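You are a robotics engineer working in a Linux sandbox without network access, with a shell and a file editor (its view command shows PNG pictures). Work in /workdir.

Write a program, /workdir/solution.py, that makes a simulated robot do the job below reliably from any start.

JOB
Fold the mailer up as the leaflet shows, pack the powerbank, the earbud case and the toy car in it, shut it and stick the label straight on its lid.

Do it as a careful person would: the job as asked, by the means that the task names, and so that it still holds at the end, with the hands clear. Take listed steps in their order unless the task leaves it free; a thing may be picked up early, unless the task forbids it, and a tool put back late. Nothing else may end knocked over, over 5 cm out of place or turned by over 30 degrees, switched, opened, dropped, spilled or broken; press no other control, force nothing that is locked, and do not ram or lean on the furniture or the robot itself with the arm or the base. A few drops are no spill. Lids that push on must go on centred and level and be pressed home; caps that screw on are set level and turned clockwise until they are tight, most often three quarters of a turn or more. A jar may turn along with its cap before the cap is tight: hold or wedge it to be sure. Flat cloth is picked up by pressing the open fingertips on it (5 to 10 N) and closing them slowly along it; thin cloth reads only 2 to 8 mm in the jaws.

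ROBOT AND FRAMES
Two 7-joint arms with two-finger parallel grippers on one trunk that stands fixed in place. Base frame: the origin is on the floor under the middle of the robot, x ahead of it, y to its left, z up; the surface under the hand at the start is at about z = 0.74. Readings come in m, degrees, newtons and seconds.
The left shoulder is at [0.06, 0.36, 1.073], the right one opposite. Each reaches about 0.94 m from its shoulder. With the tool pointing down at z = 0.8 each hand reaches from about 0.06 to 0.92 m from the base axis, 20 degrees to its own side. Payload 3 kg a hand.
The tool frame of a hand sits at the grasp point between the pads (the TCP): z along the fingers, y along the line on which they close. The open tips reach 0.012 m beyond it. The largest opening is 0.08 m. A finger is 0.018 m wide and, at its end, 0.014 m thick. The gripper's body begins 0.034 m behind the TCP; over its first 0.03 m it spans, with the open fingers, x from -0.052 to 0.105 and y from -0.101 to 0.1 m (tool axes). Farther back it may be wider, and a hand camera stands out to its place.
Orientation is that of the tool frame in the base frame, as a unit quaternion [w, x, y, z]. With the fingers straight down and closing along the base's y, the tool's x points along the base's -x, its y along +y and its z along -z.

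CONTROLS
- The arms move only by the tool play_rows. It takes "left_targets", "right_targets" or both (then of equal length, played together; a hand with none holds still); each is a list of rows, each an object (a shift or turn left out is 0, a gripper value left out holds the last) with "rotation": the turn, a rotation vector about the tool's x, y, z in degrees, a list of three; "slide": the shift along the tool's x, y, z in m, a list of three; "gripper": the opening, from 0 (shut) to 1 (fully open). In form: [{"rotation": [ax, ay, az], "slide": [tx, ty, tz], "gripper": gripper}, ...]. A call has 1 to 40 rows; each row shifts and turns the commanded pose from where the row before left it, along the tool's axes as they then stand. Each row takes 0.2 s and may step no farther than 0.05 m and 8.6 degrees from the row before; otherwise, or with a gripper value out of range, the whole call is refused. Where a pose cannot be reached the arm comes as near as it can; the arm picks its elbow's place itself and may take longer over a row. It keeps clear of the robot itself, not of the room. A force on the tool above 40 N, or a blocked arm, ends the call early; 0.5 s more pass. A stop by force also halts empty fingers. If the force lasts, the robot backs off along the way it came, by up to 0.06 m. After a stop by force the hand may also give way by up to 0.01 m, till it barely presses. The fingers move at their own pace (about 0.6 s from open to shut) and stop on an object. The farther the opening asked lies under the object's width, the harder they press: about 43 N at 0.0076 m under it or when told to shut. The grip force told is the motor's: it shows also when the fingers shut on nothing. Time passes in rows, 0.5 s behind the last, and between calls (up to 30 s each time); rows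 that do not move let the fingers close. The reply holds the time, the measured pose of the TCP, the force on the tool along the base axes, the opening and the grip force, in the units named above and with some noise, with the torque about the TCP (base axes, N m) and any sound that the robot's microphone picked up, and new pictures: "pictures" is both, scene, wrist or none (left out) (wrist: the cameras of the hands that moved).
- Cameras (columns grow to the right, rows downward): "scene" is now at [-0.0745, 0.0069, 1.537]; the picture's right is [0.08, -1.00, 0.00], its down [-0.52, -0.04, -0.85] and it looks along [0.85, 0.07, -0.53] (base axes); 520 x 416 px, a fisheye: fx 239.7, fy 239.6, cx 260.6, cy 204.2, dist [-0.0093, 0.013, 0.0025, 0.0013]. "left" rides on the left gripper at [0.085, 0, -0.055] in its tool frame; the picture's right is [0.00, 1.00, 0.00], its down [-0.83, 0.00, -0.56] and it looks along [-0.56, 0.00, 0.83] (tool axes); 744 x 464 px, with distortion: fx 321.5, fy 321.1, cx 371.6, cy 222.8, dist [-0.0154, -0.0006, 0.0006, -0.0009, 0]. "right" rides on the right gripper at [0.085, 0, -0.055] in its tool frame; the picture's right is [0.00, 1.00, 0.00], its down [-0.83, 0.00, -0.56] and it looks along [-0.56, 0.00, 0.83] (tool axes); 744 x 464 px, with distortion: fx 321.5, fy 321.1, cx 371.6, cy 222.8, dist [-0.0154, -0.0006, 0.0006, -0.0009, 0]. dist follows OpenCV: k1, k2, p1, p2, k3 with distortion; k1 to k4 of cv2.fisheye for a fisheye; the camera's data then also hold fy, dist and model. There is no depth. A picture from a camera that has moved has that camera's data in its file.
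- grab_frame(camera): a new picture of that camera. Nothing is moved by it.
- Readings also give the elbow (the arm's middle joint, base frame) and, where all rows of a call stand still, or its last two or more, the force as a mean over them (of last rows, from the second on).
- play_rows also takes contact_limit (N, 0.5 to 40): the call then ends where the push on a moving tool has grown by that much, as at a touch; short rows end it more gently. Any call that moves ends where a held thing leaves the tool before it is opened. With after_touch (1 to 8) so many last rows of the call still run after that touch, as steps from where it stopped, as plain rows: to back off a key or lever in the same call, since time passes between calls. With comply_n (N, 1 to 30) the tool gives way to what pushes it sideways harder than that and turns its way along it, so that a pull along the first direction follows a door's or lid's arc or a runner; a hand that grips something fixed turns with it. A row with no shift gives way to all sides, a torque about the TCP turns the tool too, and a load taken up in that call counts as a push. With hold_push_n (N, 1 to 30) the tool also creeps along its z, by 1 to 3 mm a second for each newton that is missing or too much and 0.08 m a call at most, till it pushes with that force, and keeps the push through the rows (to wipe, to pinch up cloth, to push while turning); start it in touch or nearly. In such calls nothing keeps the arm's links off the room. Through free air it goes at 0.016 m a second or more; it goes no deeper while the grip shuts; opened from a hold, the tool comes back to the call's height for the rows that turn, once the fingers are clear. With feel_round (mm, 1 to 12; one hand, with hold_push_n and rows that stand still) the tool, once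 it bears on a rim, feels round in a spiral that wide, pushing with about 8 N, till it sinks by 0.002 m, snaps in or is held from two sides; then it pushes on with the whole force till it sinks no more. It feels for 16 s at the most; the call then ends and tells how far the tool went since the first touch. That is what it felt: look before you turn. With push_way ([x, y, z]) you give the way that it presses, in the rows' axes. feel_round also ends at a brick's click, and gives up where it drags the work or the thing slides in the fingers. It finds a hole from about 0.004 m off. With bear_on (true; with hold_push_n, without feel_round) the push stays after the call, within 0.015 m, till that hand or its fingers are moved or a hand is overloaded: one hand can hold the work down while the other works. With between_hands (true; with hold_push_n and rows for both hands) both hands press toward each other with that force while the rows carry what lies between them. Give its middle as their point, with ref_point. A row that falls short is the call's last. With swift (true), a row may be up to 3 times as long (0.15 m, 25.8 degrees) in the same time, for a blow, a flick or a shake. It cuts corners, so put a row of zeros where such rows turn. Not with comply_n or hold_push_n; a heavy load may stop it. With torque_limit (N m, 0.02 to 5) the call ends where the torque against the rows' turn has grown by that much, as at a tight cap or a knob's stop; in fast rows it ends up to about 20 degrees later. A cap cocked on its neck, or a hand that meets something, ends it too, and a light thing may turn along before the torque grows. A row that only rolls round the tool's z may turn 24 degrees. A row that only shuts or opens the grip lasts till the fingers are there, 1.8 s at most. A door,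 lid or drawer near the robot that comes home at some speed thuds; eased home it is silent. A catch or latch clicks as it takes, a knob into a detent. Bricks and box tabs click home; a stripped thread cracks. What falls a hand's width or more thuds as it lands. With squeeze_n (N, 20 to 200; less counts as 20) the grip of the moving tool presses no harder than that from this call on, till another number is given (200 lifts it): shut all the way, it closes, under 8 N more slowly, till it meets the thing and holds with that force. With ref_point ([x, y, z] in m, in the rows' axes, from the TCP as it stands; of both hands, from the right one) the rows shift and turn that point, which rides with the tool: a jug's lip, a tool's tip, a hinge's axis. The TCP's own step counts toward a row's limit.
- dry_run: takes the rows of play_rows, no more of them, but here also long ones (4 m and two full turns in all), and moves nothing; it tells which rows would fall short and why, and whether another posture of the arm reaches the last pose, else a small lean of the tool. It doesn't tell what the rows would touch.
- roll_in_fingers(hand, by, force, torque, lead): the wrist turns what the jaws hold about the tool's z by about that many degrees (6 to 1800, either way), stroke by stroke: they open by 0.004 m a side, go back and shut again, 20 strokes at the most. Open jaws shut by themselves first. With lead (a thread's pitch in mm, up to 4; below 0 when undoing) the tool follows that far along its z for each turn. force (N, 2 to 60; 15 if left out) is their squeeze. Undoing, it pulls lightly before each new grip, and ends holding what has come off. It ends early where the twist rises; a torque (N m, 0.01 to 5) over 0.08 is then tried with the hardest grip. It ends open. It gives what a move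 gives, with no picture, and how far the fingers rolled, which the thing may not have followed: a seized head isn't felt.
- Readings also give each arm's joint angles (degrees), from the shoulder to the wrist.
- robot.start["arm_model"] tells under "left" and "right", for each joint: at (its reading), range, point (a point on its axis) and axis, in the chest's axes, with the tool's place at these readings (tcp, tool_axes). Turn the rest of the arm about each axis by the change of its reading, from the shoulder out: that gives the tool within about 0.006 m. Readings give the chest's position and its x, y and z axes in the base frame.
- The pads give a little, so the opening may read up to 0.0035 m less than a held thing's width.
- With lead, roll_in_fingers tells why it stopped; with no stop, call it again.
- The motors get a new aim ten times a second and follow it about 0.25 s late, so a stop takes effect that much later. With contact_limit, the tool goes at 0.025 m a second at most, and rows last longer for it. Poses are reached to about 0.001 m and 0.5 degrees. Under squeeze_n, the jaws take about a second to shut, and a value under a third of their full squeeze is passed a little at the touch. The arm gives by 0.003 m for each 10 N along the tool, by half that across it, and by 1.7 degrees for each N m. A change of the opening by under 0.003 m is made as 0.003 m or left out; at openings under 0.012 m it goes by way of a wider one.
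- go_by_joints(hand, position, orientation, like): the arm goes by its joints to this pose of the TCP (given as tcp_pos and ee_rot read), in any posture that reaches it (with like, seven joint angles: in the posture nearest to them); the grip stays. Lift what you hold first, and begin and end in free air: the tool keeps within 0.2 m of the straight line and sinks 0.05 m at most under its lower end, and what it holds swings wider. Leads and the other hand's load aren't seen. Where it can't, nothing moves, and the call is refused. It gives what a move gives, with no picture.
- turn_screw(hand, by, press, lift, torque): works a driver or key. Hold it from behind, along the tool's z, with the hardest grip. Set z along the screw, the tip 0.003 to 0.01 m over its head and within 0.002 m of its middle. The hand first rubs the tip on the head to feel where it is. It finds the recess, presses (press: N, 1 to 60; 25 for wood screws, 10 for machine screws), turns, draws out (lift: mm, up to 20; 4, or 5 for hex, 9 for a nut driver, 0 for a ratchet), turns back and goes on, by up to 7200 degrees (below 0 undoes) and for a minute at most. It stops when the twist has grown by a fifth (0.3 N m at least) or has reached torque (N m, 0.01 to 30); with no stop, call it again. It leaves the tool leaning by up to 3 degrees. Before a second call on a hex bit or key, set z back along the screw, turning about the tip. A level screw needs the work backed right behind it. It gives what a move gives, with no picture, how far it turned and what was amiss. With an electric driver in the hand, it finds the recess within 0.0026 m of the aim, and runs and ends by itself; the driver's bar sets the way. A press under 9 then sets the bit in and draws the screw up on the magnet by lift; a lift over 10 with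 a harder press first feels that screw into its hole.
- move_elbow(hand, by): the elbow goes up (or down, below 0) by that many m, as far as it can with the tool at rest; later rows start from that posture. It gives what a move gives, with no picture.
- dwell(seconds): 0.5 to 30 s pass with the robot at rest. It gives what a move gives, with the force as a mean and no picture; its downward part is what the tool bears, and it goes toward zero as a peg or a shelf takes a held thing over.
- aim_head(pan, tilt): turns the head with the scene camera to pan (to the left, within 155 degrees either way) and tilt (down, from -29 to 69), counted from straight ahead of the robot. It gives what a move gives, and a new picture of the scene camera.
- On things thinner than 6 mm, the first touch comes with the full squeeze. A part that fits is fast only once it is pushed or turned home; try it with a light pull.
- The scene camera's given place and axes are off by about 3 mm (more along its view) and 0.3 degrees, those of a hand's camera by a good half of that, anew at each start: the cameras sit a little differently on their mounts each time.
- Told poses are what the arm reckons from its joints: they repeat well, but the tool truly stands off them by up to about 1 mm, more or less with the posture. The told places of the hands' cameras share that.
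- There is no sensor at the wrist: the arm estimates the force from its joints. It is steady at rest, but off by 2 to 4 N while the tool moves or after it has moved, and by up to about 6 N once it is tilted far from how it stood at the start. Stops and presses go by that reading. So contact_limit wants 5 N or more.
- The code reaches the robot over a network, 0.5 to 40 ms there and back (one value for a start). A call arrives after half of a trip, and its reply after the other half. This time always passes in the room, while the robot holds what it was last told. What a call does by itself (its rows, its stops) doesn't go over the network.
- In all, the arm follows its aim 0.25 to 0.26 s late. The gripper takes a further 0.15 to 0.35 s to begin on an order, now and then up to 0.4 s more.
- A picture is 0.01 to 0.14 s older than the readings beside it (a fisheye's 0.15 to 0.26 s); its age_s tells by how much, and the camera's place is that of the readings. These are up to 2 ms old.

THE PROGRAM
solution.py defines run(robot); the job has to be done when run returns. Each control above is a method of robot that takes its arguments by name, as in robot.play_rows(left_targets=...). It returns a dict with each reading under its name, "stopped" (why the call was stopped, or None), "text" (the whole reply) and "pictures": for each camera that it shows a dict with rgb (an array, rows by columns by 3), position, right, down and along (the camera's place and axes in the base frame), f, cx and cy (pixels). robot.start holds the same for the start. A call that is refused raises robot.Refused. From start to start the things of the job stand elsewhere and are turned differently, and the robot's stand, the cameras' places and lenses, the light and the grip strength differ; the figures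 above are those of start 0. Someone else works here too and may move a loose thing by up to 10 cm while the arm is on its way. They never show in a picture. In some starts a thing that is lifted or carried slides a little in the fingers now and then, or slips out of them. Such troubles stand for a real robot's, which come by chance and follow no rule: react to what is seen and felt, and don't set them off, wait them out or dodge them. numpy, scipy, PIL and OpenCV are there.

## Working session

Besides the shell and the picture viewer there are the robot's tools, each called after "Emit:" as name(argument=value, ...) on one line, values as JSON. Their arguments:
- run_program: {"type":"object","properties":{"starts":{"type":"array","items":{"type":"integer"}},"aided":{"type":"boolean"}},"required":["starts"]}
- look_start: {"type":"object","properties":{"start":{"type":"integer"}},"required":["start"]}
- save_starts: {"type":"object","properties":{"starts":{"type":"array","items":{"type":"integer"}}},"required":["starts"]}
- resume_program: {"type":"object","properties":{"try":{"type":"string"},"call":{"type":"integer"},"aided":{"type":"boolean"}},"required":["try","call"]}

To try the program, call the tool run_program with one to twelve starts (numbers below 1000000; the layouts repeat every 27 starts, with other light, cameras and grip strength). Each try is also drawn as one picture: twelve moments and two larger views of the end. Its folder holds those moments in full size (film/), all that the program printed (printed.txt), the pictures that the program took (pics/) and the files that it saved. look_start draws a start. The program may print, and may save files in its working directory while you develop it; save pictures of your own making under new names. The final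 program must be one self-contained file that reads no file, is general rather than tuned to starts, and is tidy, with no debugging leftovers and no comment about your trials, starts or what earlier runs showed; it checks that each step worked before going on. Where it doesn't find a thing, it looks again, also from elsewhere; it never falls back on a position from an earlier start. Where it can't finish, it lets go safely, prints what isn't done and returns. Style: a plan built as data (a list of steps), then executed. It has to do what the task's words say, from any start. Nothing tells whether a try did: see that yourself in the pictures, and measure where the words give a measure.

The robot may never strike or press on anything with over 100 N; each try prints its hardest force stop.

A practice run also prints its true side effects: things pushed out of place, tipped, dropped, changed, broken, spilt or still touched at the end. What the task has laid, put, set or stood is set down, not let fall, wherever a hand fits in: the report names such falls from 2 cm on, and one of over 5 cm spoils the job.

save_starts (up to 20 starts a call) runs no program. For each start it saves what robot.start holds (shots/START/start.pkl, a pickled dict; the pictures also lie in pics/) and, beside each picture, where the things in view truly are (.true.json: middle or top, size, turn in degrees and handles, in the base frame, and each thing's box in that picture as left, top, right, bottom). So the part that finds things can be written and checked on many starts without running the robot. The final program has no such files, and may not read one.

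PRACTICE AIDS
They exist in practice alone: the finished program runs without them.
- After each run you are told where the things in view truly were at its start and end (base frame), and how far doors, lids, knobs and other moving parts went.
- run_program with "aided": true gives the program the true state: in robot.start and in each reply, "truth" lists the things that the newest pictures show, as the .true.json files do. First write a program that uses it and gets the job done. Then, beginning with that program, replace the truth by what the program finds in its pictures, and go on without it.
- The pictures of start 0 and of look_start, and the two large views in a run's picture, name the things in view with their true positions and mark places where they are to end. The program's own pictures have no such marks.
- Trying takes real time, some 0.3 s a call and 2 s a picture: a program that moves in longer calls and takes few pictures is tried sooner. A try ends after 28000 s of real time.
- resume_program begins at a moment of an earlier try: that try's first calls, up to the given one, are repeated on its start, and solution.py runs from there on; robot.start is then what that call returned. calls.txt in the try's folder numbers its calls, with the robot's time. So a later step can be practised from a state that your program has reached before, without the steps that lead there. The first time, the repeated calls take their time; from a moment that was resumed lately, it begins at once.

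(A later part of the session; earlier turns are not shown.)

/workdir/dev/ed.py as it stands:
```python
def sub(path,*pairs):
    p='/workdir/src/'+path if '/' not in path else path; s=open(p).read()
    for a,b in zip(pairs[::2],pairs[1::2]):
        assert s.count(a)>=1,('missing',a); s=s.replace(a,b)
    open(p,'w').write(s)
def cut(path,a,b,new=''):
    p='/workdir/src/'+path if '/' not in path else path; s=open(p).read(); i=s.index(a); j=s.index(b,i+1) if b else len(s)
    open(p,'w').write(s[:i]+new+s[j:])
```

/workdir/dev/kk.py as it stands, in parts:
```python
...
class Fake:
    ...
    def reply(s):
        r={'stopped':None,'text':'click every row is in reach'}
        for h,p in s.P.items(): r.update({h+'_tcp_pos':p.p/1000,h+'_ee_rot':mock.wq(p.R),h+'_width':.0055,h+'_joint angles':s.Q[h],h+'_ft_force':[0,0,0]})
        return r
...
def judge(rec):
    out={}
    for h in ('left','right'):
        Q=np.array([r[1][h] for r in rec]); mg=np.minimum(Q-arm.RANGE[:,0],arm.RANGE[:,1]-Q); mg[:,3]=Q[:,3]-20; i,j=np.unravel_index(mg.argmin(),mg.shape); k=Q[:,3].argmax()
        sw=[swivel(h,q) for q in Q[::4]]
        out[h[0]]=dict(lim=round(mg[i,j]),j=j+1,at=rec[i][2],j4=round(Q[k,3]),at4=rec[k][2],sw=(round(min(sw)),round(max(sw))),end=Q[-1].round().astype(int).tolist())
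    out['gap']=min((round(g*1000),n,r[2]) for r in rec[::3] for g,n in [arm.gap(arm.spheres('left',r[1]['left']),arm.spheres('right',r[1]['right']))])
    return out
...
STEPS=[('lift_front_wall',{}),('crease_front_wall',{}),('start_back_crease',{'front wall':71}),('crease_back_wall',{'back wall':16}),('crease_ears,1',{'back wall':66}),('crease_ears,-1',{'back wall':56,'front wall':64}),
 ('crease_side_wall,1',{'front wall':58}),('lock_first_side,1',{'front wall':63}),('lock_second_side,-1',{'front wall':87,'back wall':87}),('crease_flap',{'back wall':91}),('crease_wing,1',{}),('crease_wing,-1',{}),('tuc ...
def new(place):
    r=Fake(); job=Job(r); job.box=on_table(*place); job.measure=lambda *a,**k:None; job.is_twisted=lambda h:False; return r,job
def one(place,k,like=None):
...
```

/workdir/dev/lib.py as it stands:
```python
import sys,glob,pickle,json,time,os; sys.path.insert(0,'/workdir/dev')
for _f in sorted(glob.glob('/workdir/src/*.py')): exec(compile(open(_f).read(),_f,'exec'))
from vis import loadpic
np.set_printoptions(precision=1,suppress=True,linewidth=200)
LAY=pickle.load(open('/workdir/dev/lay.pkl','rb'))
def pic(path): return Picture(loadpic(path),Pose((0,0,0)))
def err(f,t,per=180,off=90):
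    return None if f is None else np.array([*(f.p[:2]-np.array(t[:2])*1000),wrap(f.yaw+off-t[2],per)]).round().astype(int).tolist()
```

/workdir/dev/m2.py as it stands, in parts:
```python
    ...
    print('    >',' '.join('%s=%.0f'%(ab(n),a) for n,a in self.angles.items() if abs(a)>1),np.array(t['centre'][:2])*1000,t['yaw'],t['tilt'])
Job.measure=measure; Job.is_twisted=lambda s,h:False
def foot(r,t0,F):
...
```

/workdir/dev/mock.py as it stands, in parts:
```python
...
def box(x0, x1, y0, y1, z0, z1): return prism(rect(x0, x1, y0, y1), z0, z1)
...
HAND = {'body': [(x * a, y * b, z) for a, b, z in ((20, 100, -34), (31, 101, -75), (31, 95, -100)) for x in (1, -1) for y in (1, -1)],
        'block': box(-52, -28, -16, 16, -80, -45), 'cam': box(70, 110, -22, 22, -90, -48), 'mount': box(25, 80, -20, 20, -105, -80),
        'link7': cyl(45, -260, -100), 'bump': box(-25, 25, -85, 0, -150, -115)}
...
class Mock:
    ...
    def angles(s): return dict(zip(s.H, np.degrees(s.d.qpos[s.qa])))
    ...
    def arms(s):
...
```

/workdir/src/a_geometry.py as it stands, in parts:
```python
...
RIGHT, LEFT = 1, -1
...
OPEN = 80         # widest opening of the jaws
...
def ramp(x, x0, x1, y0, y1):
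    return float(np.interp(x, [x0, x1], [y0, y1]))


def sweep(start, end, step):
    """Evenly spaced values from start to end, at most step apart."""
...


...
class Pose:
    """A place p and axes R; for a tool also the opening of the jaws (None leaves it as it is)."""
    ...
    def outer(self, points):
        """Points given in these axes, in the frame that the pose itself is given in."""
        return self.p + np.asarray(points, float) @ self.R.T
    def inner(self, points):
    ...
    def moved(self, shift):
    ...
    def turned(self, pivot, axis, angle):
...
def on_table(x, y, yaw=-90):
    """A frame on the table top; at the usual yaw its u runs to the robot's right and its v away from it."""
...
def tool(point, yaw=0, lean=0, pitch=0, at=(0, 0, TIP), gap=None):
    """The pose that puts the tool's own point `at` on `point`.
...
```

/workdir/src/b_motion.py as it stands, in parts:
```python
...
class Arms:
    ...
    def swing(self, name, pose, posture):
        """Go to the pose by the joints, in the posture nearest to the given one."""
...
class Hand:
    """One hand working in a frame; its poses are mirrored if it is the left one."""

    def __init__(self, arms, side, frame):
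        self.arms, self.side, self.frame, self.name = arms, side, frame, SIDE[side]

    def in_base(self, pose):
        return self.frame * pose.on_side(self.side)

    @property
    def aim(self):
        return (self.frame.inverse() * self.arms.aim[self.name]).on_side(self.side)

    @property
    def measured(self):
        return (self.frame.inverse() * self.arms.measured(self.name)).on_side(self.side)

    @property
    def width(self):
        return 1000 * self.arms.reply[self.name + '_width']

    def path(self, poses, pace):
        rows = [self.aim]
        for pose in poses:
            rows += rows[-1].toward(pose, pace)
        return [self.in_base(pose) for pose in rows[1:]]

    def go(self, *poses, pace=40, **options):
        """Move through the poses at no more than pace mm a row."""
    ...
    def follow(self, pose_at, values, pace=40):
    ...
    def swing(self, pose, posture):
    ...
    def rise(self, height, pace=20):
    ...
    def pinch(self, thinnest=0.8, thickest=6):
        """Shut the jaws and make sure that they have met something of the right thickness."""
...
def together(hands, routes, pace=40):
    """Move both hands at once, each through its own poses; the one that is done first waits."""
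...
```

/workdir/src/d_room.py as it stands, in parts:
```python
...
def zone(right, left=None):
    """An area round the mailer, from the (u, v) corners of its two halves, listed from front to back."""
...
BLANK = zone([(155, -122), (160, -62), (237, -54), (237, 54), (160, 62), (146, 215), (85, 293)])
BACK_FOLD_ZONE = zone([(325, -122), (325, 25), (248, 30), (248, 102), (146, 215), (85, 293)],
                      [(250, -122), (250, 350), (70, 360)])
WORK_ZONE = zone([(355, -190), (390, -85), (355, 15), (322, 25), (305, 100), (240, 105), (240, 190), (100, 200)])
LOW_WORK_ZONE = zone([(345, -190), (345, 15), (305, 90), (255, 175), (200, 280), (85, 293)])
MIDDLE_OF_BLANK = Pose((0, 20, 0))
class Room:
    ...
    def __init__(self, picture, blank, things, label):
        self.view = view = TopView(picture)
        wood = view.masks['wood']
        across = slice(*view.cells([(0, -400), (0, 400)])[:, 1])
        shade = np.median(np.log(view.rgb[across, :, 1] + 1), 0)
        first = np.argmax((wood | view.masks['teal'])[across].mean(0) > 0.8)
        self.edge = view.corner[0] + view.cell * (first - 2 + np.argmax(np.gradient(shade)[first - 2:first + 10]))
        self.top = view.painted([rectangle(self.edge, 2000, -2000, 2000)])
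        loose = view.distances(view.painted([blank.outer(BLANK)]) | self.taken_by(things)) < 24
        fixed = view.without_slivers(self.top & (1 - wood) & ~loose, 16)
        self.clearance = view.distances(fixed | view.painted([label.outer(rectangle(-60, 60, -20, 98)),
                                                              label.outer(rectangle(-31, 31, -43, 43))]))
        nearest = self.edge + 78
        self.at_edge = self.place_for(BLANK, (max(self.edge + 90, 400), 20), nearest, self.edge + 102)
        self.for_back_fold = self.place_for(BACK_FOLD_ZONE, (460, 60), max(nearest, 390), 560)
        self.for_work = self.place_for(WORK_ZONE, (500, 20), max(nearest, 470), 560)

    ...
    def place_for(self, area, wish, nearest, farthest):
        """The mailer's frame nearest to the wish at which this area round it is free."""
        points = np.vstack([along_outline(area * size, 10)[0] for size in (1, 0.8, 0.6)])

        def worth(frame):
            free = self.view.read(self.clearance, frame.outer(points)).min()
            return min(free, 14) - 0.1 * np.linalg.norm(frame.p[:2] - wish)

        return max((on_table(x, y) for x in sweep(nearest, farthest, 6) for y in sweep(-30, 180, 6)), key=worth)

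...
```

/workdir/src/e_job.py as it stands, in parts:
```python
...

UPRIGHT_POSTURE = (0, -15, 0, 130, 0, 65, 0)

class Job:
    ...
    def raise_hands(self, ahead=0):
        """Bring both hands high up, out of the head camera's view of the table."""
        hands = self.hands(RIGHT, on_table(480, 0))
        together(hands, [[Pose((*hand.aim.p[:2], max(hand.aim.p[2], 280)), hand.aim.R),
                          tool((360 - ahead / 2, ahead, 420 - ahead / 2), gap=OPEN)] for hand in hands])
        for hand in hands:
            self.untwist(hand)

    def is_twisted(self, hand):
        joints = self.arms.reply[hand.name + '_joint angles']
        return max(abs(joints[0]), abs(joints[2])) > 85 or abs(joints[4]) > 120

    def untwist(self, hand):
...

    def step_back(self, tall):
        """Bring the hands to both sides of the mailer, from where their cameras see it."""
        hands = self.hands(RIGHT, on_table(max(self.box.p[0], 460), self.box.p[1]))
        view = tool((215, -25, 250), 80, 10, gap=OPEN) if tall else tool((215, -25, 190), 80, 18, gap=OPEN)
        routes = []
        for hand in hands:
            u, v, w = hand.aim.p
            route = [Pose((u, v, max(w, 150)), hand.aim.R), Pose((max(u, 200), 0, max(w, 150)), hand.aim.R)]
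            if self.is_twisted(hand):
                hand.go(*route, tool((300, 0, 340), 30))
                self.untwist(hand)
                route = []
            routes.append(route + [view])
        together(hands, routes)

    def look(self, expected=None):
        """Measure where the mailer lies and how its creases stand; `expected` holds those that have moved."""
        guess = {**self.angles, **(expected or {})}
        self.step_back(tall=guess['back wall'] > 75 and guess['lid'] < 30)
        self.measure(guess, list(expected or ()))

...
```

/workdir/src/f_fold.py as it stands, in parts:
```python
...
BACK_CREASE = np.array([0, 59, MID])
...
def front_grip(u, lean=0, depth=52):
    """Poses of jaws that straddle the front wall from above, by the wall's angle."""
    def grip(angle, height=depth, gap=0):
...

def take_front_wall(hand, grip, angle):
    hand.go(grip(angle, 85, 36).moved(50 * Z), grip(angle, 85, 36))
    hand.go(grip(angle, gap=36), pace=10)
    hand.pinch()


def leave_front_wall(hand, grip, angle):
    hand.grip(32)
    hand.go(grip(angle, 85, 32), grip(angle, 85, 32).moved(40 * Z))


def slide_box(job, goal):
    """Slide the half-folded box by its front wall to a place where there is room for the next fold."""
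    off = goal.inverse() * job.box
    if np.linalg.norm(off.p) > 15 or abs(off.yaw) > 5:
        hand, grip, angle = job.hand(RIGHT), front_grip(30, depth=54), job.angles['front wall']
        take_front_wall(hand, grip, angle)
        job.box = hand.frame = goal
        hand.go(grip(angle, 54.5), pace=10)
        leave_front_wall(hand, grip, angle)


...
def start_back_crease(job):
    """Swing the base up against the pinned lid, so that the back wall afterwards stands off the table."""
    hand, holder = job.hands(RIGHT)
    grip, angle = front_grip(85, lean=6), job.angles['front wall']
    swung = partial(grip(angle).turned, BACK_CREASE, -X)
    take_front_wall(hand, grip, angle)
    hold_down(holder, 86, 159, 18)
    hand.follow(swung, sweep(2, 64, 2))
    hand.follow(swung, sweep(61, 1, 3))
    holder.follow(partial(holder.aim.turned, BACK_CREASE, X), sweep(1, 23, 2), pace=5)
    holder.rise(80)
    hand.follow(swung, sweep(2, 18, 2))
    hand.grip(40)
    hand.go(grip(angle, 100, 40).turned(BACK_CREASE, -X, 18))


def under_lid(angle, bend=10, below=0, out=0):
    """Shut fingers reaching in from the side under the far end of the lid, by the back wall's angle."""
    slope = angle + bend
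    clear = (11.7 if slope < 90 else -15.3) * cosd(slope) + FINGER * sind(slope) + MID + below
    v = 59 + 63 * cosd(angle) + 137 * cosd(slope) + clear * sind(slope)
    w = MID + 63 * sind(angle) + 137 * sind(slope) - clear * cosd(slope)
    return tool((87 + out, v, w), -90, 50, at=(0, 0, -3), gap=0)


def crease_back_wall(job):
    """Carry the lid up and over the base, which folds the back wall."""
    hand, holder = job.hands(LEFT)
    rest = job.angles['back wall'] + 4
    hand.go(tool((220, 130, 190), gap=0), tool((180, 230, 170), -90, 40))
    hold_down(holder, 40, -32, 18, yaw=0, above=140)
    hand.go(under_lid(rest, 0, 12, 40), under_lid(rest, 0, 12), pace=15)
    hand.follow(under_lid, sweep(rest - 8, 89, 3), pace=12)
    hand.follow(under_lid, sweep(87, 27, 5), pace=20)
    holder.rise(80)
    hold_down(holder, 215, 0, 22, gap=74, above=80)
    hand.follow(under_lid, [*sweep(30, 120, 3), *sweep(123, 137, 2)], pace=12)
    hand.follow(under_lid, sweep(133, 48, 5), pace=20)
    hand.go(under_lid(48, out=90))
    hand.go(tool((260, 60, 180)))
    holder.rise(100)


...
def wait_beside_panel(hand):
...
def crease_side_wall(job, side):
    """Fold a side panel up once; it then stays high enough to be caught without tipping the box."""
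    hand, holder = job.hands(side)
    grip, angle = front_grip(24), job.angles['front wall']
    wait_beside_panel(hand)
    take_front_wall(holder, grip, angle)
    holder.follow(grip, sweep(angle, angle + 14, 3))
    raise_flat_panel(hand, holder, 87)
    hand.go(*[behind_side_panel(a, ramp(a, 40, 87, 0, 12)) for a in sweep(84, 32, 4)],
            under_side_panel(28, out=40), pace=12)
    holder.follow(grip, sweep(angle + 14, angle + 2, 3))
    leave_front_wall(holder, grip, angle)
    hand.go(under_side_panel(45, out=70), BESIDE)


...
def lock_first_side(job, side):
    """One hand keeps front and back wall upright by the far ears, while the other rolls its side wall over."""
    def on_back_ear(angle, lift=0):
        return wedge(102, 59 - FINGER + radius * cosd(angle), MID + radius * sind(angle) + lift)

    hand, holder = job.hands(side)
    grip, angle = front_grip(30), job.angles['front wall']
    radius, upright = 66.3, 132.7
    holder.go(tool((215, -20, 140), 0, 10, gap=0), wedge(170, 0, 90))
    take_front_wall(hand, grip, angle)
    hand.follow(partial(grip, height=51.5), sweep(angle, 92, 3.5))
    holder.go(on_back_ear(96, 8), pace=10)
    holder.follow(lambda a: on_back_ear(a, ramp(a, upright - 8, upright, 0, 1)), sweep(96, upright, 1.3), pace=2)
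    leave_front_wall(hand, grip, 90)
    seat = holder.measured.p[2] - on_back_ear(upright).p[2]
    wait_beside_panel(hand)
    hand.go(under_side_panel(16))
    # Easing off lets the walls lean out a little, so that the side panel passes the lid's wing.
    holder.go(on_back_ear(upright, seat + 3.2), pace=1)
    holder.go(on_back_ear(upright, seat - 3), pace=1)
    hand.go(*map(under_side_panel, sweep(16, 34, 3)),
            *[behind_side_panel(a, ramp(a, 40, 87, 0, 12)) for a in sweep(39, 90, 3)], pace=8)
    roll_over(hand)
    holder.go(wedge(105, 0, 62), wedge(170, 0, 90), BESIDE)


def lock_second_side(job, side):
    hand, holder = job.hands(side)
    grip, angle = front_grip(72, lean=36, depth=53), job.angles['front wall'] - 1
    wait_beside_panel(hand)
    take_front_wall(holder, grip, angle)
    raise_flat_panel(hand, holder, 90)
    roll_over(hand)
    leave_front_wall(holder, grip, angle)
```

```bash
cd /workdir && sed -i "s/('crease_side_wall,1'/('crease_side_wall,-1'/; s/('lock_first_side,1'/('lock_first_side,-1'/; s/('lock_second_side,-1'/('lock_second_side,1'/" dev/kk.py && cat > dev/grid.py <<'EOF'
from kk import *
like=(20,-15,0,155,25,35,-85)
PL={0:[(350,20),(400,20),(550,20),(380,80)],2:[(390,-30),(400,20),(390,60),(440,85),(460,60),(540,60),(390,110),(470,125)],4:[(440,0),(440,60),(470,20),(470,70),(470,125),(470,180),(510,180),(540,20)]}
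for k,(n,_) in enumerate(STEPS):
    if k in PL: pl=PL[k]; print(' '*20,*[str(p).ljust(17) for p in pl])
    if sys.argv[1:] and str(k) not in sys.argv[1:]: continue
    O=[judge(one(p,k,{1:like,-1:like})) for p in pl]
    def f(o):
        a=max('lr',key=lambda h:o[h]['j4']); b=min('lr',key=lambda h:o[h]['lim'])
        return ('%s%d %s%d:%d g%d'%(a,o[a]['j4'],b,o[b]['j'],o[b]['lim'],o['gap'][0])).ljust(17)
    print(n.ljust(20),*map(f,O))
EOF
python3 dev/grid.py; python3 dev/t_room.py | awk -F'edge' '{split($1,a," "); printf "%s %s\n", a[1], $2}' | cut -c1-60 | paste - - -
```

```text
                     (350, 20)         (400, 20)         (550, 20)         (380, 80)        
lift_front_wall      r166 r7:18 g39    r163 r6:27 g38    r146 r6:40 g35    l159 r7:30 g44   
crease_front_wall    r166 r7:19 g50    r163 r6:30 g51    r146 l2:38 g50    l159 r7:31 g51   
                     (390, -30)        (400, 20)         (390, 60)         (440, 85)         (460, 60)         (540, 60)         (390, 110)        (470, 125)       
start_back_crease    r175 r3:-70 g67   r169 r3:-53 g55   l166 r3:-50 g48   l167 l1:-45 g36   l166 l1:-41 g40   l153 r6:28 g32    l169 l3:-43 g36   l165 l3:-44 g25  
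crease_back_wall     r165 r6:36 g88    l167 r6:39 g88    l172 r6:40 g88    l165 r6:45 g87    l161 r6:45 g87    l148 l2:34 g87    l175 r6:42 g87    l162 l2:48 g87   
                     (440, 0)          (440, 60)         (470, 20)         (470, 70)         (470, 125)        (470, 180)        (510, 180)        (540, 20)        
crease_ears,1        r160 r5:34 g47    l159 r5:34 g38    l156 r6:39 g47    l157 r6:38 g42    l156 r6:36 g45    l155 r6:30 g54    l147 r6:29 g55    r148 r6:44 g54   
crease_ears,-1       l160 l5:32 g47    l165 l5:36 g66    l159 l5:39 g56    l163 r6:41 g70    l168 l6:41 g86    l173 l1:6 g93     l165 l6:49 g94    l151 l6:45 g60   
crease_side_wall,-1  r166 r3:-11 g85   l164 r6:37 g85    r162 r6:34 g85    l160 r6:38 g85    l159 r6:42 g85    l157 r6:45 g85    l150 r6:44 g85    r151 r6:33 g85   
lock_first_side,-1   l165 l3:-26 g90   l171 l3:-21 g90   l167 l6:37 g90    l169 l3:-25 g90   l173 l3:-27 g90   l177 l1:-40 g90   l171 l1:-38 g90   l153 l6:40 g90   
lock_second_side,1   r164 l7:48 g45    l163 l7:45 g45    r159 l7:50 g45    l160 l7:48 g45    l162 l7:46 g45    l163 l7:43 g45    l155 l7:47 g45    r148 l7:58 g45   
crease_flap          r156 r5:56 g283   l155 r5:47 g283   l152 r5:54 g284   l154 r5:48 g284   l154 r5:42 g284   l153 r5:37 g285   l146 r5:40 g285   l140 r5:57 g284  
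crease_wing,1        l165 l7:17 g133   l169 l7:16 g133   l162 l7:26 g133   l164 l7:24 g133   l167 l7:24 g133   l168 l7:25 g133   l161 l6:27 g133   l150 l6:39 g133  
crease_wing,-1       r165 r7:17 g133   r161 r7:20 g133   r159 r7:27 g133   r155 r7:30 g133   l154 r7:34 g133   l153 r7:38 g133   l146 r7:48 g133   r148 r6:42 g133  
tuck_wings           l159 l5:58 g194   r159 r5:49 g194   l156 r5:57 g194   l157 r5:51 g194   l156 r5:45 g194   l154 r5:41 g194   l147 r5:46 g194   l143 r5:63 g194  
shut_lid             l157 l5:41 g50    l159 l5:49 g50    l156 r6:45 g50    l157 r6:48 g50    l156 r6:52 g50    l155 r4:46 g50    l147 r4:30 g50    l143 r6:37 g50   
0  1.0 [454  18] [459  60] [470 120] 0.6s	1  1.0 [406  18] [459  54] [476 102] 0.6s	2  -1.0 [506  18] [494  60] [500  18] 0.6s
3  1.0 [458  18] [452 -18] [500  18] 0.6s	4  -1.0 [398  18] [390 -24] [500  18] 0.6s	5  -1.0 [454  18] [453  60] [500  18] 0.6s
6  1.0 [374  18] [436  78] [488 168] 0.5s	7  1.0 [506  18] [494  60] [500  18] 0.6s	8  -1.0 [374  18] [460  60] [500  18] 0.6s
9  -3.0 [494  18] [482  60] [500  18] 0.5s	10  -3.0 [434  48] [458  66] [470  66] 0.6s	11  -1.0 [450  18] [461  60] [500  18] 0.6s
12  -1.0 [450  18] [461  60] [500  18] 0.5s	13  -1.0 [362  18] [454  60] [500  18] 0.5s	14  1.0 [498  18] [486  60] [497  18] 0.6s
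15  1.0 [370  18] [460  60] [500  18] 0.6s	16  1.0 [414  18] [460  60] [500  18] 0.6s	17  1.0 [458  18] [458  60] [500  24] 0.5s
18  -1.0 [458  18] [458  60] [500  18] 0.6s	19  1.0 [550  18] [538  60] [538  18] 0.5s	20  1.0 [502  18] [490  60] [490  36] 0.6s
21  -1.0 [410  18] [458  60] [500  18] 0.6s	22  -1.0 [366  18] [460  60] [500  18] 0.6s	23  -1.0 [454  18] [459  60] [500  18] 0.5s
24  1.0 [406  18] [459  60] [476  96] 0.6s	25  -1.0 [410  18] [458  66] [470 126] 0.6s	26  -1.0 [370  18] [419 102] [518 180] 0.6s
```

View /workdir/v/a.png

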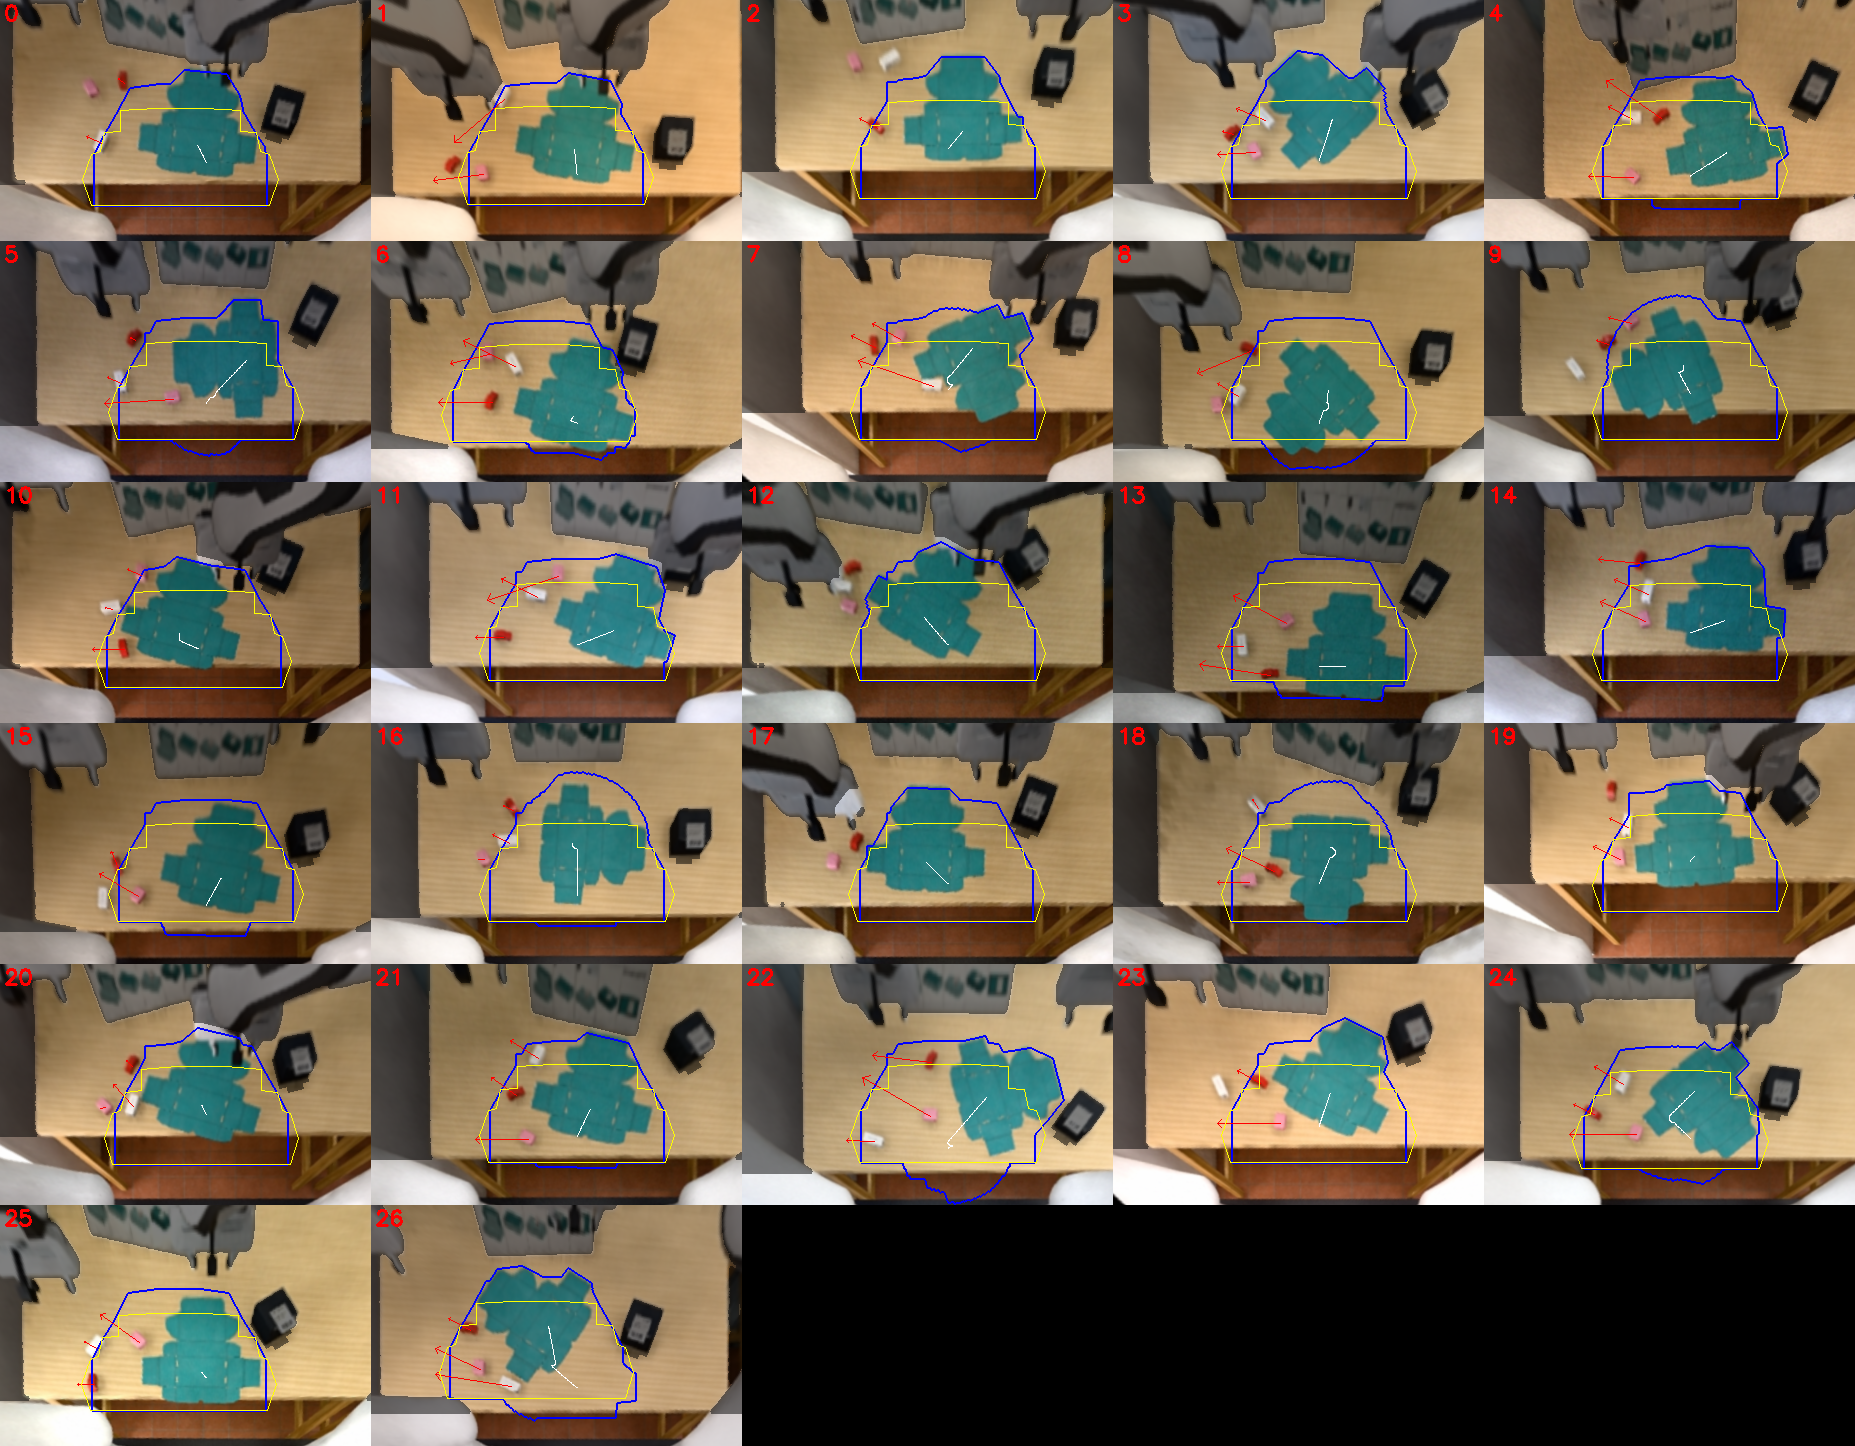

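```bash
cd /workdir && sed -i "s/('crease_side_wall,-1'/('crease_side_wall,1'/; s/('lock_first_side,-1'/('lock_first_side,1'/; s/('lock_second_side,1'/('lock_second_side,-1'/; s/{'front wall':58}/{'front wall':58,'back wall':48}/" dev/kk.py && cat > dev/t.py <<'EOF'
from ed import *
cut('e_job.py', "    def is_twisted", "    def look", '''    def step_back(self, tall):
        """Bring the hands to both sides of the mailer, from where their cameras see it, with the elbows up."""
        hands = self.hands(RIGHT, on_table(max(self.box.p[0], 480), self.box.p[1]))
        view = tool((215, -25, 250), 80, 10, gap=OPEN) if tall else tool((215, -25, 190), 80, 18, gap=OPEN)
        routes = []
        for hand in hands:
            u, v, w = hand.aim.p
            route = [Pose((u, v, max(w, 150)), hand.aim.R), Pose((max(u, 200), max(v, 0), max(w, 150)), hand.aim.R)]
            if hand.twist > 85:
                hand.go(*route, tool((300, 0, 340), 30))
                hand.swing(hand.aim, HIGH_POSTURE)
                route = []
            routes.append(route + [view])
        together(hands, routes)
        for hand in hands:
            if hand.twist > 20:
                hand.swing(hand.aim, VIEW_POSTURE)

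''')
sub('e_job.py', "UPRIGHT_POSTURE = (0, -15, 0, 130, 0, 65, 0)", "HIGH_POSTURE = (0, -15, 0, 130, 0, 65, 0)\nVIEW_POSTURE = (20, -15, 0, 155, 25, 35, -85)",
"            self.untwist(hand)\n", "            if hand.twist > 20:\n                hand.swing(hand.aim, HIGH_POSTURE)\n")
sub('b_motion.py', "    def path(self", '''    @property
    def twist(self):
        """How far the upper arm or the forearm is wound away from its easy posture."""
        joints = self.arms.reply[self.name + '_joint angles']
        return max(abs(joints[2]), abs(joints[4]) - 35)

    def path(self''')
cut('f_fold.py', "def take_front_wall", "def leave_front_wall", '''def take_front_wall(job, hand, grip):
    """Pinch the front wall, drawing it up a little on the way. Gives the angle at which it is then held."""
    angle = min(job.angles['front wall'] + 10, 87)
    hand.go(grip(angle, 85, 48).moved(50 * Z), grip(angle, 85, 48))
    hand.go(grip(angle, gap=48), *[grip(angle, gap=gap) for gap in sweep(36, 12, 6)], pace=10)
    hand.pinch()
    return angle


''')
sub('f_fold.py', """        hand, grip, angle = job.hand(RIGHT), front_grip(30, depth=54), job.angles['front wall']
        take_front_wall(hand, grip, angle)
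""", """        hand, grip = job.hand(RIGHT), front_grip(-30, depth=54)
        angle = take_front_wall(job, hand, grip)
""", """    grip, angle = front_grip(85, lean=6), job.angles['front wall']
    swung = partial(grip(angle).turned, BACK_CREASE, -X)
    take_front_wall(hand, grip, angle)
""", """    grip = front_grip(85, lean=6)
    angle = take_front_wall(job, hand, grip)
    swung = partial(grip(angle).turned, BACK_CREASE, -X)
""", "    holder.rise(80)\n    hand.follow(swung, sweep(2, 18, 2))\n    hand.grip(40)\n    hand.go(grip(angle, 100, 40)", 
"    holder.go(holder.aim.moved(60 * Z), tool((170, 120, 150), 90), pace=20)\n    hand.follow(swung, sweep(2, 18, 2))\n    hand.grip(48)\n    hand.go(grip(angle, 100, 48)",
"""    grip, angle = front_grip(24), job.angles['front wall']
    wait_beside_panel(hand)
    take_front_wall(holder, grip, angle)
    holder.follow(grip, sweep(angle, angle + 14, 3))
""", """    grip = front_grip(24, lean=-8)
    wait_beside_panel(hand)
    angle = take_front_wall(job, holder, grip)
    holder.follow(grip, sweep(angle, angle + 5, 3))
""", """    holder.follow(grip, sweep(angle + 14, angle + 2, 3))
    leave_front_wall(holder, grip, angle)""", """    leave_front_wall(holder, grip, angle + 5)""",
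"""    grip, angle = front_grip(30), job.angles['front wall']
    radius, upright = 66.3, 132.7
""", """    grip = front_grip(30)
    radius, upright, leaning = 66.3, 132.7, job.angles['back wall'] + 40
""", "    take_front_wall(hand, grip, angle)\n    hand.follow(partial(grip", "    angle = take_front_wall(job, hand, grip)\n    hand.follow(partial(grip",
"on_back_ear(96, 8)", "on_back_ear(leaning, 8)", "sweep(96, upright, 1.3)", "sweep(leaning, upright, 1.3)",
"""    grip, angle = front_grip(72, lean=36, depth=53), job.angles['front wall'] - 1
    wait_beside_panel(hand)
    take_front_wall(holder, grip, angle)
""", """    grip = front_grip(72, lean=36, depth=53)
    wait_beside_panel(hand)
    angle = take_front_wall(job, holder, grip)
""", """    hand.grip(32)
    hand.go(grip(angle, 85, 32), grip(angle, 85, 32).moved(40 * Z))""", """    hand.grip(40)
    hand.go(grip(angle, 85, 40), grip(angle, 85, 40).moved(40 * Z))""")
sub('/workdir/dev/kk.py', "; job.is_twisted=lambda h:False", "")
sub('/workdir/dev/grid.py', "4:[(440,0),(440,60),(470,20),(470,70),(470,125),(470,180),(510,180),(540,20)]", "4:[(480,0),(490,30),(520,20),(500,70),(520,130),(540,200),(560,200),(560,20)]")
sub('/workdir/dev/m2.py', "Job.is_twisted=lambda s,h:False", "Hand.twist=0")
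EOF
python3 dev/t.py; python3 dev/grid.py; cat > dev/foot.py <<'EOF'
from kk import *
def points(p):
    P=[np.array(v,float) for k,v in mock.HAND.items()]+[(np.array(v)+[0,p.gap/2,0])*[1,k,1] for v in (mock.TIP,mock.FING) for k in (1,-1)]
    return [p.outer(x) for x in P]
F=on_table(500,20); V=range(-160,361,40); print(' '*24,*['%4d'%v for v in V])
for k,(n,_) in enumerate(STEPS):
    rec=one((500,20),k)
    for hmax,side in ((80,1),(80,-1),(32,-1)):
        m=np.zeros((700,1000),np.uint8)
        for r in rec:
            for p in r[0].values():
                for P in points(p):
                    P=F.inner(P); lo=P[P[:,2]<hmax]; hi=P[P[:,2]>=hmax]
                    if not len(lo): continue
                    A=np.vstack([lo]+[a+(b-a)*(hmax-a[2])/(b[2]-a[2]) for a in lo for b in hi]); cv2.fillConvexPoly(m,cv2.convexHull(np.c_[side*A[:,0]+500,300+A[:,1]].astype(np.int32)),1)
        e=[(m[v+280:v+320].any(0)*np.arange(1000)).max()-500 for v in V]
        if max(e)>230: print(n.ljust(19),'RL'[side<0],hmax,*['%4d'%x if x>100 else '   .' for x in e])
EOF
python3 dev/foot.py
```

```text
                     (350, 20)         (400, 20)         (550, 20)         (380, 80)        
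lift_front_wall      r166 r7:20 g38    r162 r6:27 g38    r146 r6:40 g35    r157 r6:32 g44   
crease_front_wall    r166 r7:21 g50    r162 r6:30 g51    r146 l2:38 g50    r157 r7:33 g50   
                     (390, -30)        (400, 20)         (390, 60)         (440, 85)         (460, 60)         (540, 60)         (390, 110)        (470, 125)       
start_back_crease    r170 r3:30 g69    r163 l6:27 g58    r159 l6:23 g50    l155 l6:26 g39    l155 l6:29 g42    l144 r4:30 g35    l155 l6:19 g38    l155 l6:26 g28   
crease_back_wall     r165 r6:35 g88    l167 r6:38 g88    l172 r6:39 g88    l165 r6:44 g87    l161 r6:45 g87    l148 l2:34 g87    l175 r6:42 g87    l162 l2:48 g87   
                     (480, 0)          (490, 30)         (520, 20)         (500, 70)         (520, 130)        (540, 200)        (560, 200)        (560, 20)        
crease_ears,1        r156 l6:41 g52    l153 r6:40 g48    r150 r6:43 g52    l151 r6:40 g46    l147 r6:36 g50    l141 r6:31 g60    l137 r6:34 g62    r146 r6:45 g55   
crease_ears,-1       l156 l5:41 g53    l158 l6:42 g60    l153 l6:44 g59    l160 l6:44 g70    l161 l6:48 g83    l160 l6:53 g92    l156 l6:55 g93    l148 l6:46 g61   
crease_side_wall,1   l157 l6:49 g57    l159 l6:48 g59    l153 l6:50 g58    l160 l6:46 g62    l161 l6:44 g67    l162 l6:41 g67    l158 l6:42 g67    l146 l6:50 g58   
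lock_first_side,1    r158 r6:46 g91    l156 r6:46 g91    r151 r6:43 g91    l154 r6:47 g91    l149 r6:51 g91    l143 r2:48 g91    l139 r2:45 g91    r144 r6:42 g91   
lock_second_side,-1  l157 l6:52 g44    l156 l6:51 g44    l151 l6:54 g44    l155 l6:50 g44    l151 r6:42 g39    l144 r6:32 g36    l141 r6:35 g35    l144 r6:55 g42   
crease_flap          l150 r5:57 g284   l149 r5:54 g284   l144 r5:56 g284   l149 r5:50 g284   l145 r5:45 g284   l140 r5:41 g284   l136 r5:43 g284   l137 r5:58 g284  
crease_wing,1        l159 l7:30 g133   l159 l7:34 g133   l153 l6:39 g133   l159 l6:37 g133   l158 l6:31 g133   l157 l6:28 g133   l153 l6:30 g133   l146 l6:40 g133  
crease_wing,-1       r159 r7:30 g133   r155 r7:35 g133   r151 r6:42 g133   r151 r7:41 g133   l145 r7:50 g133   l140 l2:54 g133   l136 l2:51 g133   r144 r6:42 g133  
tuck_wings           l153 l5:61 g194   l152 r5:58 g194   l147 r5:61 g194   l151 r5:54 g194   l147 r5:51 g194   l141 r5:49 g194   l137 r5:52 g194   l140 l2:64 g194  
shut_lid             r154 r6:43 g50    l153 r6:42 g50    l147 r6:38 g50    l151 r6:45 g50    l147 r4:45 g50    l141 r4:12 g50    l137 r4:-93 g50   l140 r6:36 g50   
                         -160 -120  -80  -40    0   40   80  120  160  200  240  280  320  360
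crease_back_wall    R 80    .  245  245  325  325  325  245  245    .    .    .    .    .    .
crease_back_wall    L 80    .    .    .    .    .    .    .    .  220  220  241  239  220  220
crease_ears,1       R 80  246  281  281  281  295  304  304  293  236  236    .    .    .    .
crease_ears,1       L 80    .  234  234  313  313  313  234  234    .    .    .    .    .    .
crease_ears,-1      R 80    .  234  234  313  313  313  234  234    .    .    .    .    .    .
crease_ears,-1      L 80  246  282  282  281  293  304  304  301  236  236    .    .    .    .
crease_ears,-1      L 32    .  259  270  267  186  282  290  199  208    .    .    .    .    .
crease_side_wall,1  R 80  353  377  383  370  353    .    .    .    .    .    .    .    .    .
lock_first_side,1   R 80  353  377  383  370  353  200    .    .    .    .    .    .    .    .
lock_first_side,1   L 80    .  223  360  364  331  294  270  242    .    .    .    .    .    .
lock_second_side,-1 L 80  353  377  383  370  353  200    .    .    .    .    .    .    .    .
lock_second_side,-1 L 32  299  344  344  299  299    .    .    .    .    .    .    .    .    .
tuck_wings          R 80    .    .    .  290  277    .    .    .    .    .    .    .    .    .
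tuck_wings          L 80    .    .    .  290  277    .    .    .    .    .    .    .    .    .
shut_lid            L 80    .    .  221  365  368  343  320  299  262    .    .    .    .    .
```

```bash
cd /workdir && cat > dev/t.py <<'EOF'
from ed import *
sub('f_fold.py', "    return tool((87 + out, v, w), -90, 50, at=(0, 0, -3), gap=0)", """    point = np.array([87, v, w])
    return tool(point + out * X, -90, 50, at=(0, 0, -3), gap=0).turned(point, Z, ramp(angle, 20, 130, -20, 18))""",
 "tool((180, 230, 170), -90, 40)", "tool((180, 200, 170), -90, 40)")
cut('d_room.py', "BACK_FOLD_ZONE =", "LOW_WORK_ZONE =", '''BACK_FOLD_ZONE = zone([(325, -122), (325, 25), (248, 30), (248, 102), (146, 215), (85, 293)],
                      [(250, -122), (250, 305), (110, 330), (70, 293)])
WORK_ZONE = zone([(353, -185), (383, -85), (353, 15), (313, 22), (304, 105), (238, 112), (238, 190), (100, 216)])
''')
sub('d_room.py', """(460, 60), max(nearest, 390), 560)""", "(480, 40), max(nearest, 400), 560)",
"(500, 20), max(nearest, 470), 560)", "(520, 20), max(nearest, 510), max(nearest, 530))", "sweep(-30, 180, 6)", "sweep(0, 216, 6)")
sub('/workdir/dev/grid.py', "2:[(390,-30),", "2:[(400,0),(420,0),(420,100),")
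EOF
python3 dev/t.py; python3 dev/grid.py 2 3; python3 dev/foot.py | head -4;  python3 dev/t_room.py | awk -F'edge' '{split($1,a," "); printf "%s %s\n", a[1], $2}' | cut -c1-60 | paste - - -; time python3 dev/m2.py - "lift_front_wall;crease_front_wall;start_back_crease;crease_back_wall;crease_ears,1;crease_ears,-1;crease_side_wall,1;lock_first_side,1;lock_second_side,-1" "pose=(0.41,0.05,-90)"
```

```text
                     (350, 20)         (400, 20)         (550, 20)         (380, 80)        
                     (400, 0)          (420, 0)          (420, 100)        (400, 20)         (390, 60)         (440, 85)         (460, 60)         (540, 60)         (390, 110)        (470, 125)       
start_back_crease    r166 r3:26 g61    r163 l6:30 g59    l155 l6:23 g37    r163 l6:27 g58    r159 l6:23 g50    l155 l6:26 g39    l155 l6:29 g42    l144 r4:30 g35    l155 l6:19 g38    l155 l6:26 g28   
crease_back_wall     r162 r6:37 g87    l158 r6:39 g87    l164 r6:43 g87    l162 r6:38 g87    l166 r6:39 g87    l160 r6:44 g87    l155 r6:45 g87    l144 l2:41 g87    l169 r6:42 g87    l156 r6:49 g87   
                     (480, 0)          (490, 30)         (520, 20)         (500, 70)         (520, 130)        (540, 200)        (560, 200)        (560, 20)        
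                         -160 -120  -80  -40    0   40   80  120  160  200  240  280  320  360
crease_back_wall    R 80    .  245  245  325  325  325  245  245    .    .    .    .    .    .
crease_back_wall    L 80    .    .    .    .    .    .    .  186  200  232  231  244  244  153
crease_ears,1       R 80  246  281  281  281  295  304  304  293  236  236    .    .    .    .
0  1.0 [454  18] [471  60] [510 126] 0.5s	1  1.0 [406  18] [453  60] [515 108] 0.5s	2  -1.0 [506  18] [494  42] [520  18] 0.5s
3  1.0 [458  18] [470  36] [520  18] 0.5s	4  -1.0 [398  18] [411  24] [520  18] 0.5s	5  -1.0 [454  18] [477  42] [520  18] 0.5s
6  1.0 [374  18] [435  78] [520 186] 0.5s	7  1.0 [506  18] [494  42] [520  18] 0.6s	8  -1.0 [374  18] [477  42] [520  18] 0.6s
9  -3.0 [494  18] [482  42] [520  18] 0.5s	10  -3.0 [434  48] [458  66] [520 156] 0.6s	11  -1.0 [450  18] [478  42] [520  18] 0.6s
12  -1.0 [450  18] [478  42] [520  18] 0.5s	13  -1.0 [362  18] [477  42] [520  18] 0.5s	14  1.0 [498  18] [486  42] [520  18] 0.6s
15  1.0 [370  18] [477  42] [510  24] 0.6s	16  1.0 [414  18] [478  42] [520  18] 0.6s	17  1.0 [458  18] [482  42] [520  30] 0.5s
18  -1.0 [458  18] [482  42] [520  18] 0.6s	19  1.0 [550  18] [538  42] [538  18] 0.5s	20  1.0 [502  18] [490  42] [520  48] 0.6s
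21  -1.0 [410  18] [477  42] [520  18] 0.6s	22  -1.0 [366  18] [477  42] [520  18] 0.6s	23  -1.0 [454  18] [477  42] [520  18] 0.5s
24  1.0 [406  18] [471  60] [515 120] 0.6s	25  -1.0 [410  18] [471  72] [515 156] 0.6s	26  -1.0 [370  18] [453 120] [530 216] 0.6s
    >  [410.  50.] -90.0 0
    >  [410.  50.] -90.0 0
== lift_front_wall 3
    > FW=29 [412.8  49.8] -89.6 0
    L.tip|base:7.9@6.9-22.9 L.tip|lid:6.7@6.9-22.9 R.tip|front wall:17.1@12.7-20.2 peak {'l': 28, 'r': 18}
    {'lim': (16, 'rJ4=158@10.2'), 'arm': (0.039, 'wrist-l7@18.6'), 'err': (0, 'r@9.8')} gap 47 L.body-R.body@18.6 2s
== crease_front_wall 29
    > FW=69 [413.4  49.8] -89.5 0
    L.tip|lid:7.7@33.1-49.5 L.tip|tuck flap:11.7@33.1-49.5 R.tip|front wall:11.3@39.2-47.6 peak {'l': 28, 'r': 12}
    {'lim': (16, 'rJ4=158@36.2'), 'arm': (0.052, 'wrist-l6@45.8'), 'err': (0, 'r@55.0')} gap 100 L.body-R.body@46.2 2s
== start_back_crease 55
    > FW=70 BW=18 [416.9  49.2] -89.6 17
    R.tip|front wall:25.1@59.6-84.5 L.tip|back wall:7.3@63.8-79.0 L.tip|lid:3.4@63.8-77.1 L.tip|left lid wing:2.0@63.8-77.1 peak {'l': 19, 'r': 21}
    {'lim': (15, 'rJ4=159@56.2'), 'arm': (0.055, 'wrist-block@70.2'), 'err': (0, 'r@88.2')} gap 0 L.link7-R.link7@71.4 3s
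== crease_back_wall 88
    > FW=65 BW=62 [408.1  47.7] -89.0 0
    R.tip|base:2.9@98.9-112.7 L.fing|tuck flap:4.5@103.1-131.9 L.tip|tuck flap:3.3@108.4-130.9 R.tip|right inner wall:5.3@119.0-137.5 L.tip|lid:1.5@124.2-124.9 peak {'l': 6, 'r': 25}
    {'lim': (12, 'lJ4=162@128.4'), 'arm': (0.085, 'cam-l7@109.2'), 'err': (0, 'r@99.6')} gap 79 L.cam-R.link7@109.2 4s
== crease_ears,1 142
    > FW=60 RFE=92 BW=56 RBE=88 [409.9  48.9] -88.5 0
    L.tip|left inner wall:5.6@145.3-178.2 R.block|right lid wing:0.4@149.1-149.1 R.tip|right back ear:2.4@150.1-159.3 R.fing|right front ear:1.8@165.6-168.9 R.tip|right front ear:3.4@168.9-175.0 peak {'l': 22, 'r': 5}
    {'lim': (10, 'lJ4=164@179.8'), 'arm': (0.031, 'wrist-wrist@157.4'), 'err': (0, 'r@182.6')} gap 100 L.body-R.body@155.0 5s
== crease_ears,-1 183
    > FW=59 RFE=90 LFE=93 BW=55 RBE=86 LBE=89 [411.8  47.8] -89.1 0
    R.tip|right inner wall:5.7@186.2-219.1 L.fing|left back ear:0.7@191.0-191.1 L.tip|left back ear:1.9@191.3-200.2 L.fing|left front ear:1.9@206.6-210.0 L.tip|left front ear:4.0@210.0-215.9 peak {'l': 6, 'r': 23}
    {'lim': (5, 'lJ4=169@220.4'), 'arm': (0.034, 'wrist-wrist@198.4'), 'err': (0, 'r@223.6')} gap 100 L.body-R.body@196.0 5s
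== crease_side_wall,1 224
    > FW=69 RFE=88 LFE=91 BW=56 RBE=86 LBE=87 ROW=38 [411.5  48.4] -89.1 0
    L.tip|front wall:7.8@232.9-255.4 R.fing|right inner wall:2.0@238.5-240.9 R.tip|right inner wall:1.6@241.0-253.6 peak {'l': 5, 'r': 6}
    {'lim': (7, 'lJ4=167@230.0'), 'arm': (0.057, 'l7-wrist@249.2'), 'err': (0, 'r@263.6')} gap 0 L.link7-R.cam@245.6 4s
== lock_first_side,1 264
    > FW=69 RFE=87 LFE=92 BW=56 RBE=82 LBE=82 ROW=38 RWT=21 RIW=67 [400.9  59.1] -87.1 0
    R.tip|front wall:13.1@273.0-285.1 L.tip|left back ear:5.9@278.7-293.8 L.tip|left front ear:10.0@285.2-322.1 R.fing|right inner wall:0.7@298.1-298.2 R.tip|right inner wall:67.3@298.2-328.1 L.body|left lid wing:1.5@302.0-310.7 L.fing|left front ear:0.6@307.8-309.5 R.tip|right outer wall:66.7@311.0-328.0 R.fing|right outer wall:5.7@312.3-313.5 R.fing|right wall top:2.3@312.5-313.1 R.body|right wall top:16.9@319.2-322.1 L.block|left inner wall:1.3@322.7-323.8 peak {'l': 18, 'r': 36}
    {'lim': (4, 'lJ4=170@327.4'), 'arm': (0.09, 'body-block@277.8'), 'err': (0, 'r@331.4')} gap 0 L.body-R.body@310.2 10s
== lock_second_side,-1 332
    > FW=69 RFE=86 LFE=89 BW=62 RBE=82 LBE=82 ROW=34 RWT=20 RIW=66 LOW=42 LWT=19 LIW=70 [400.7  59.3] -86.9 0
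    R.body|right inner wall:1.0@339.8-377.7 R.tip|front wall:15.9@341.6-376.8 L.fing|left inner wall:1.6@345.2-347.7 L.tip|left inner wall:40.3@347.7-375.8 L.tip|left outer wall:32.6@363.2-374.2 L.fing|left outer wall:8.3@365.1-366.6 L.fing|left wall top:2.4@365.3-366.3 L.body|left wall top:17.9@371.1-375.1 L.tip|left wall top:1.3@375.7-375.7 peak {'l': 43, 'r': 26}
    {'lim': (1, 'lJ4=173@333.8'), 'arm': (0.045, 'body-body@363.4'), 'err': (0, 'r@382.2')} gap 0 L.bump-R.body@363.0 8s
real	0m43.856s
user	0m44.001s
sys	0m0.044s
```

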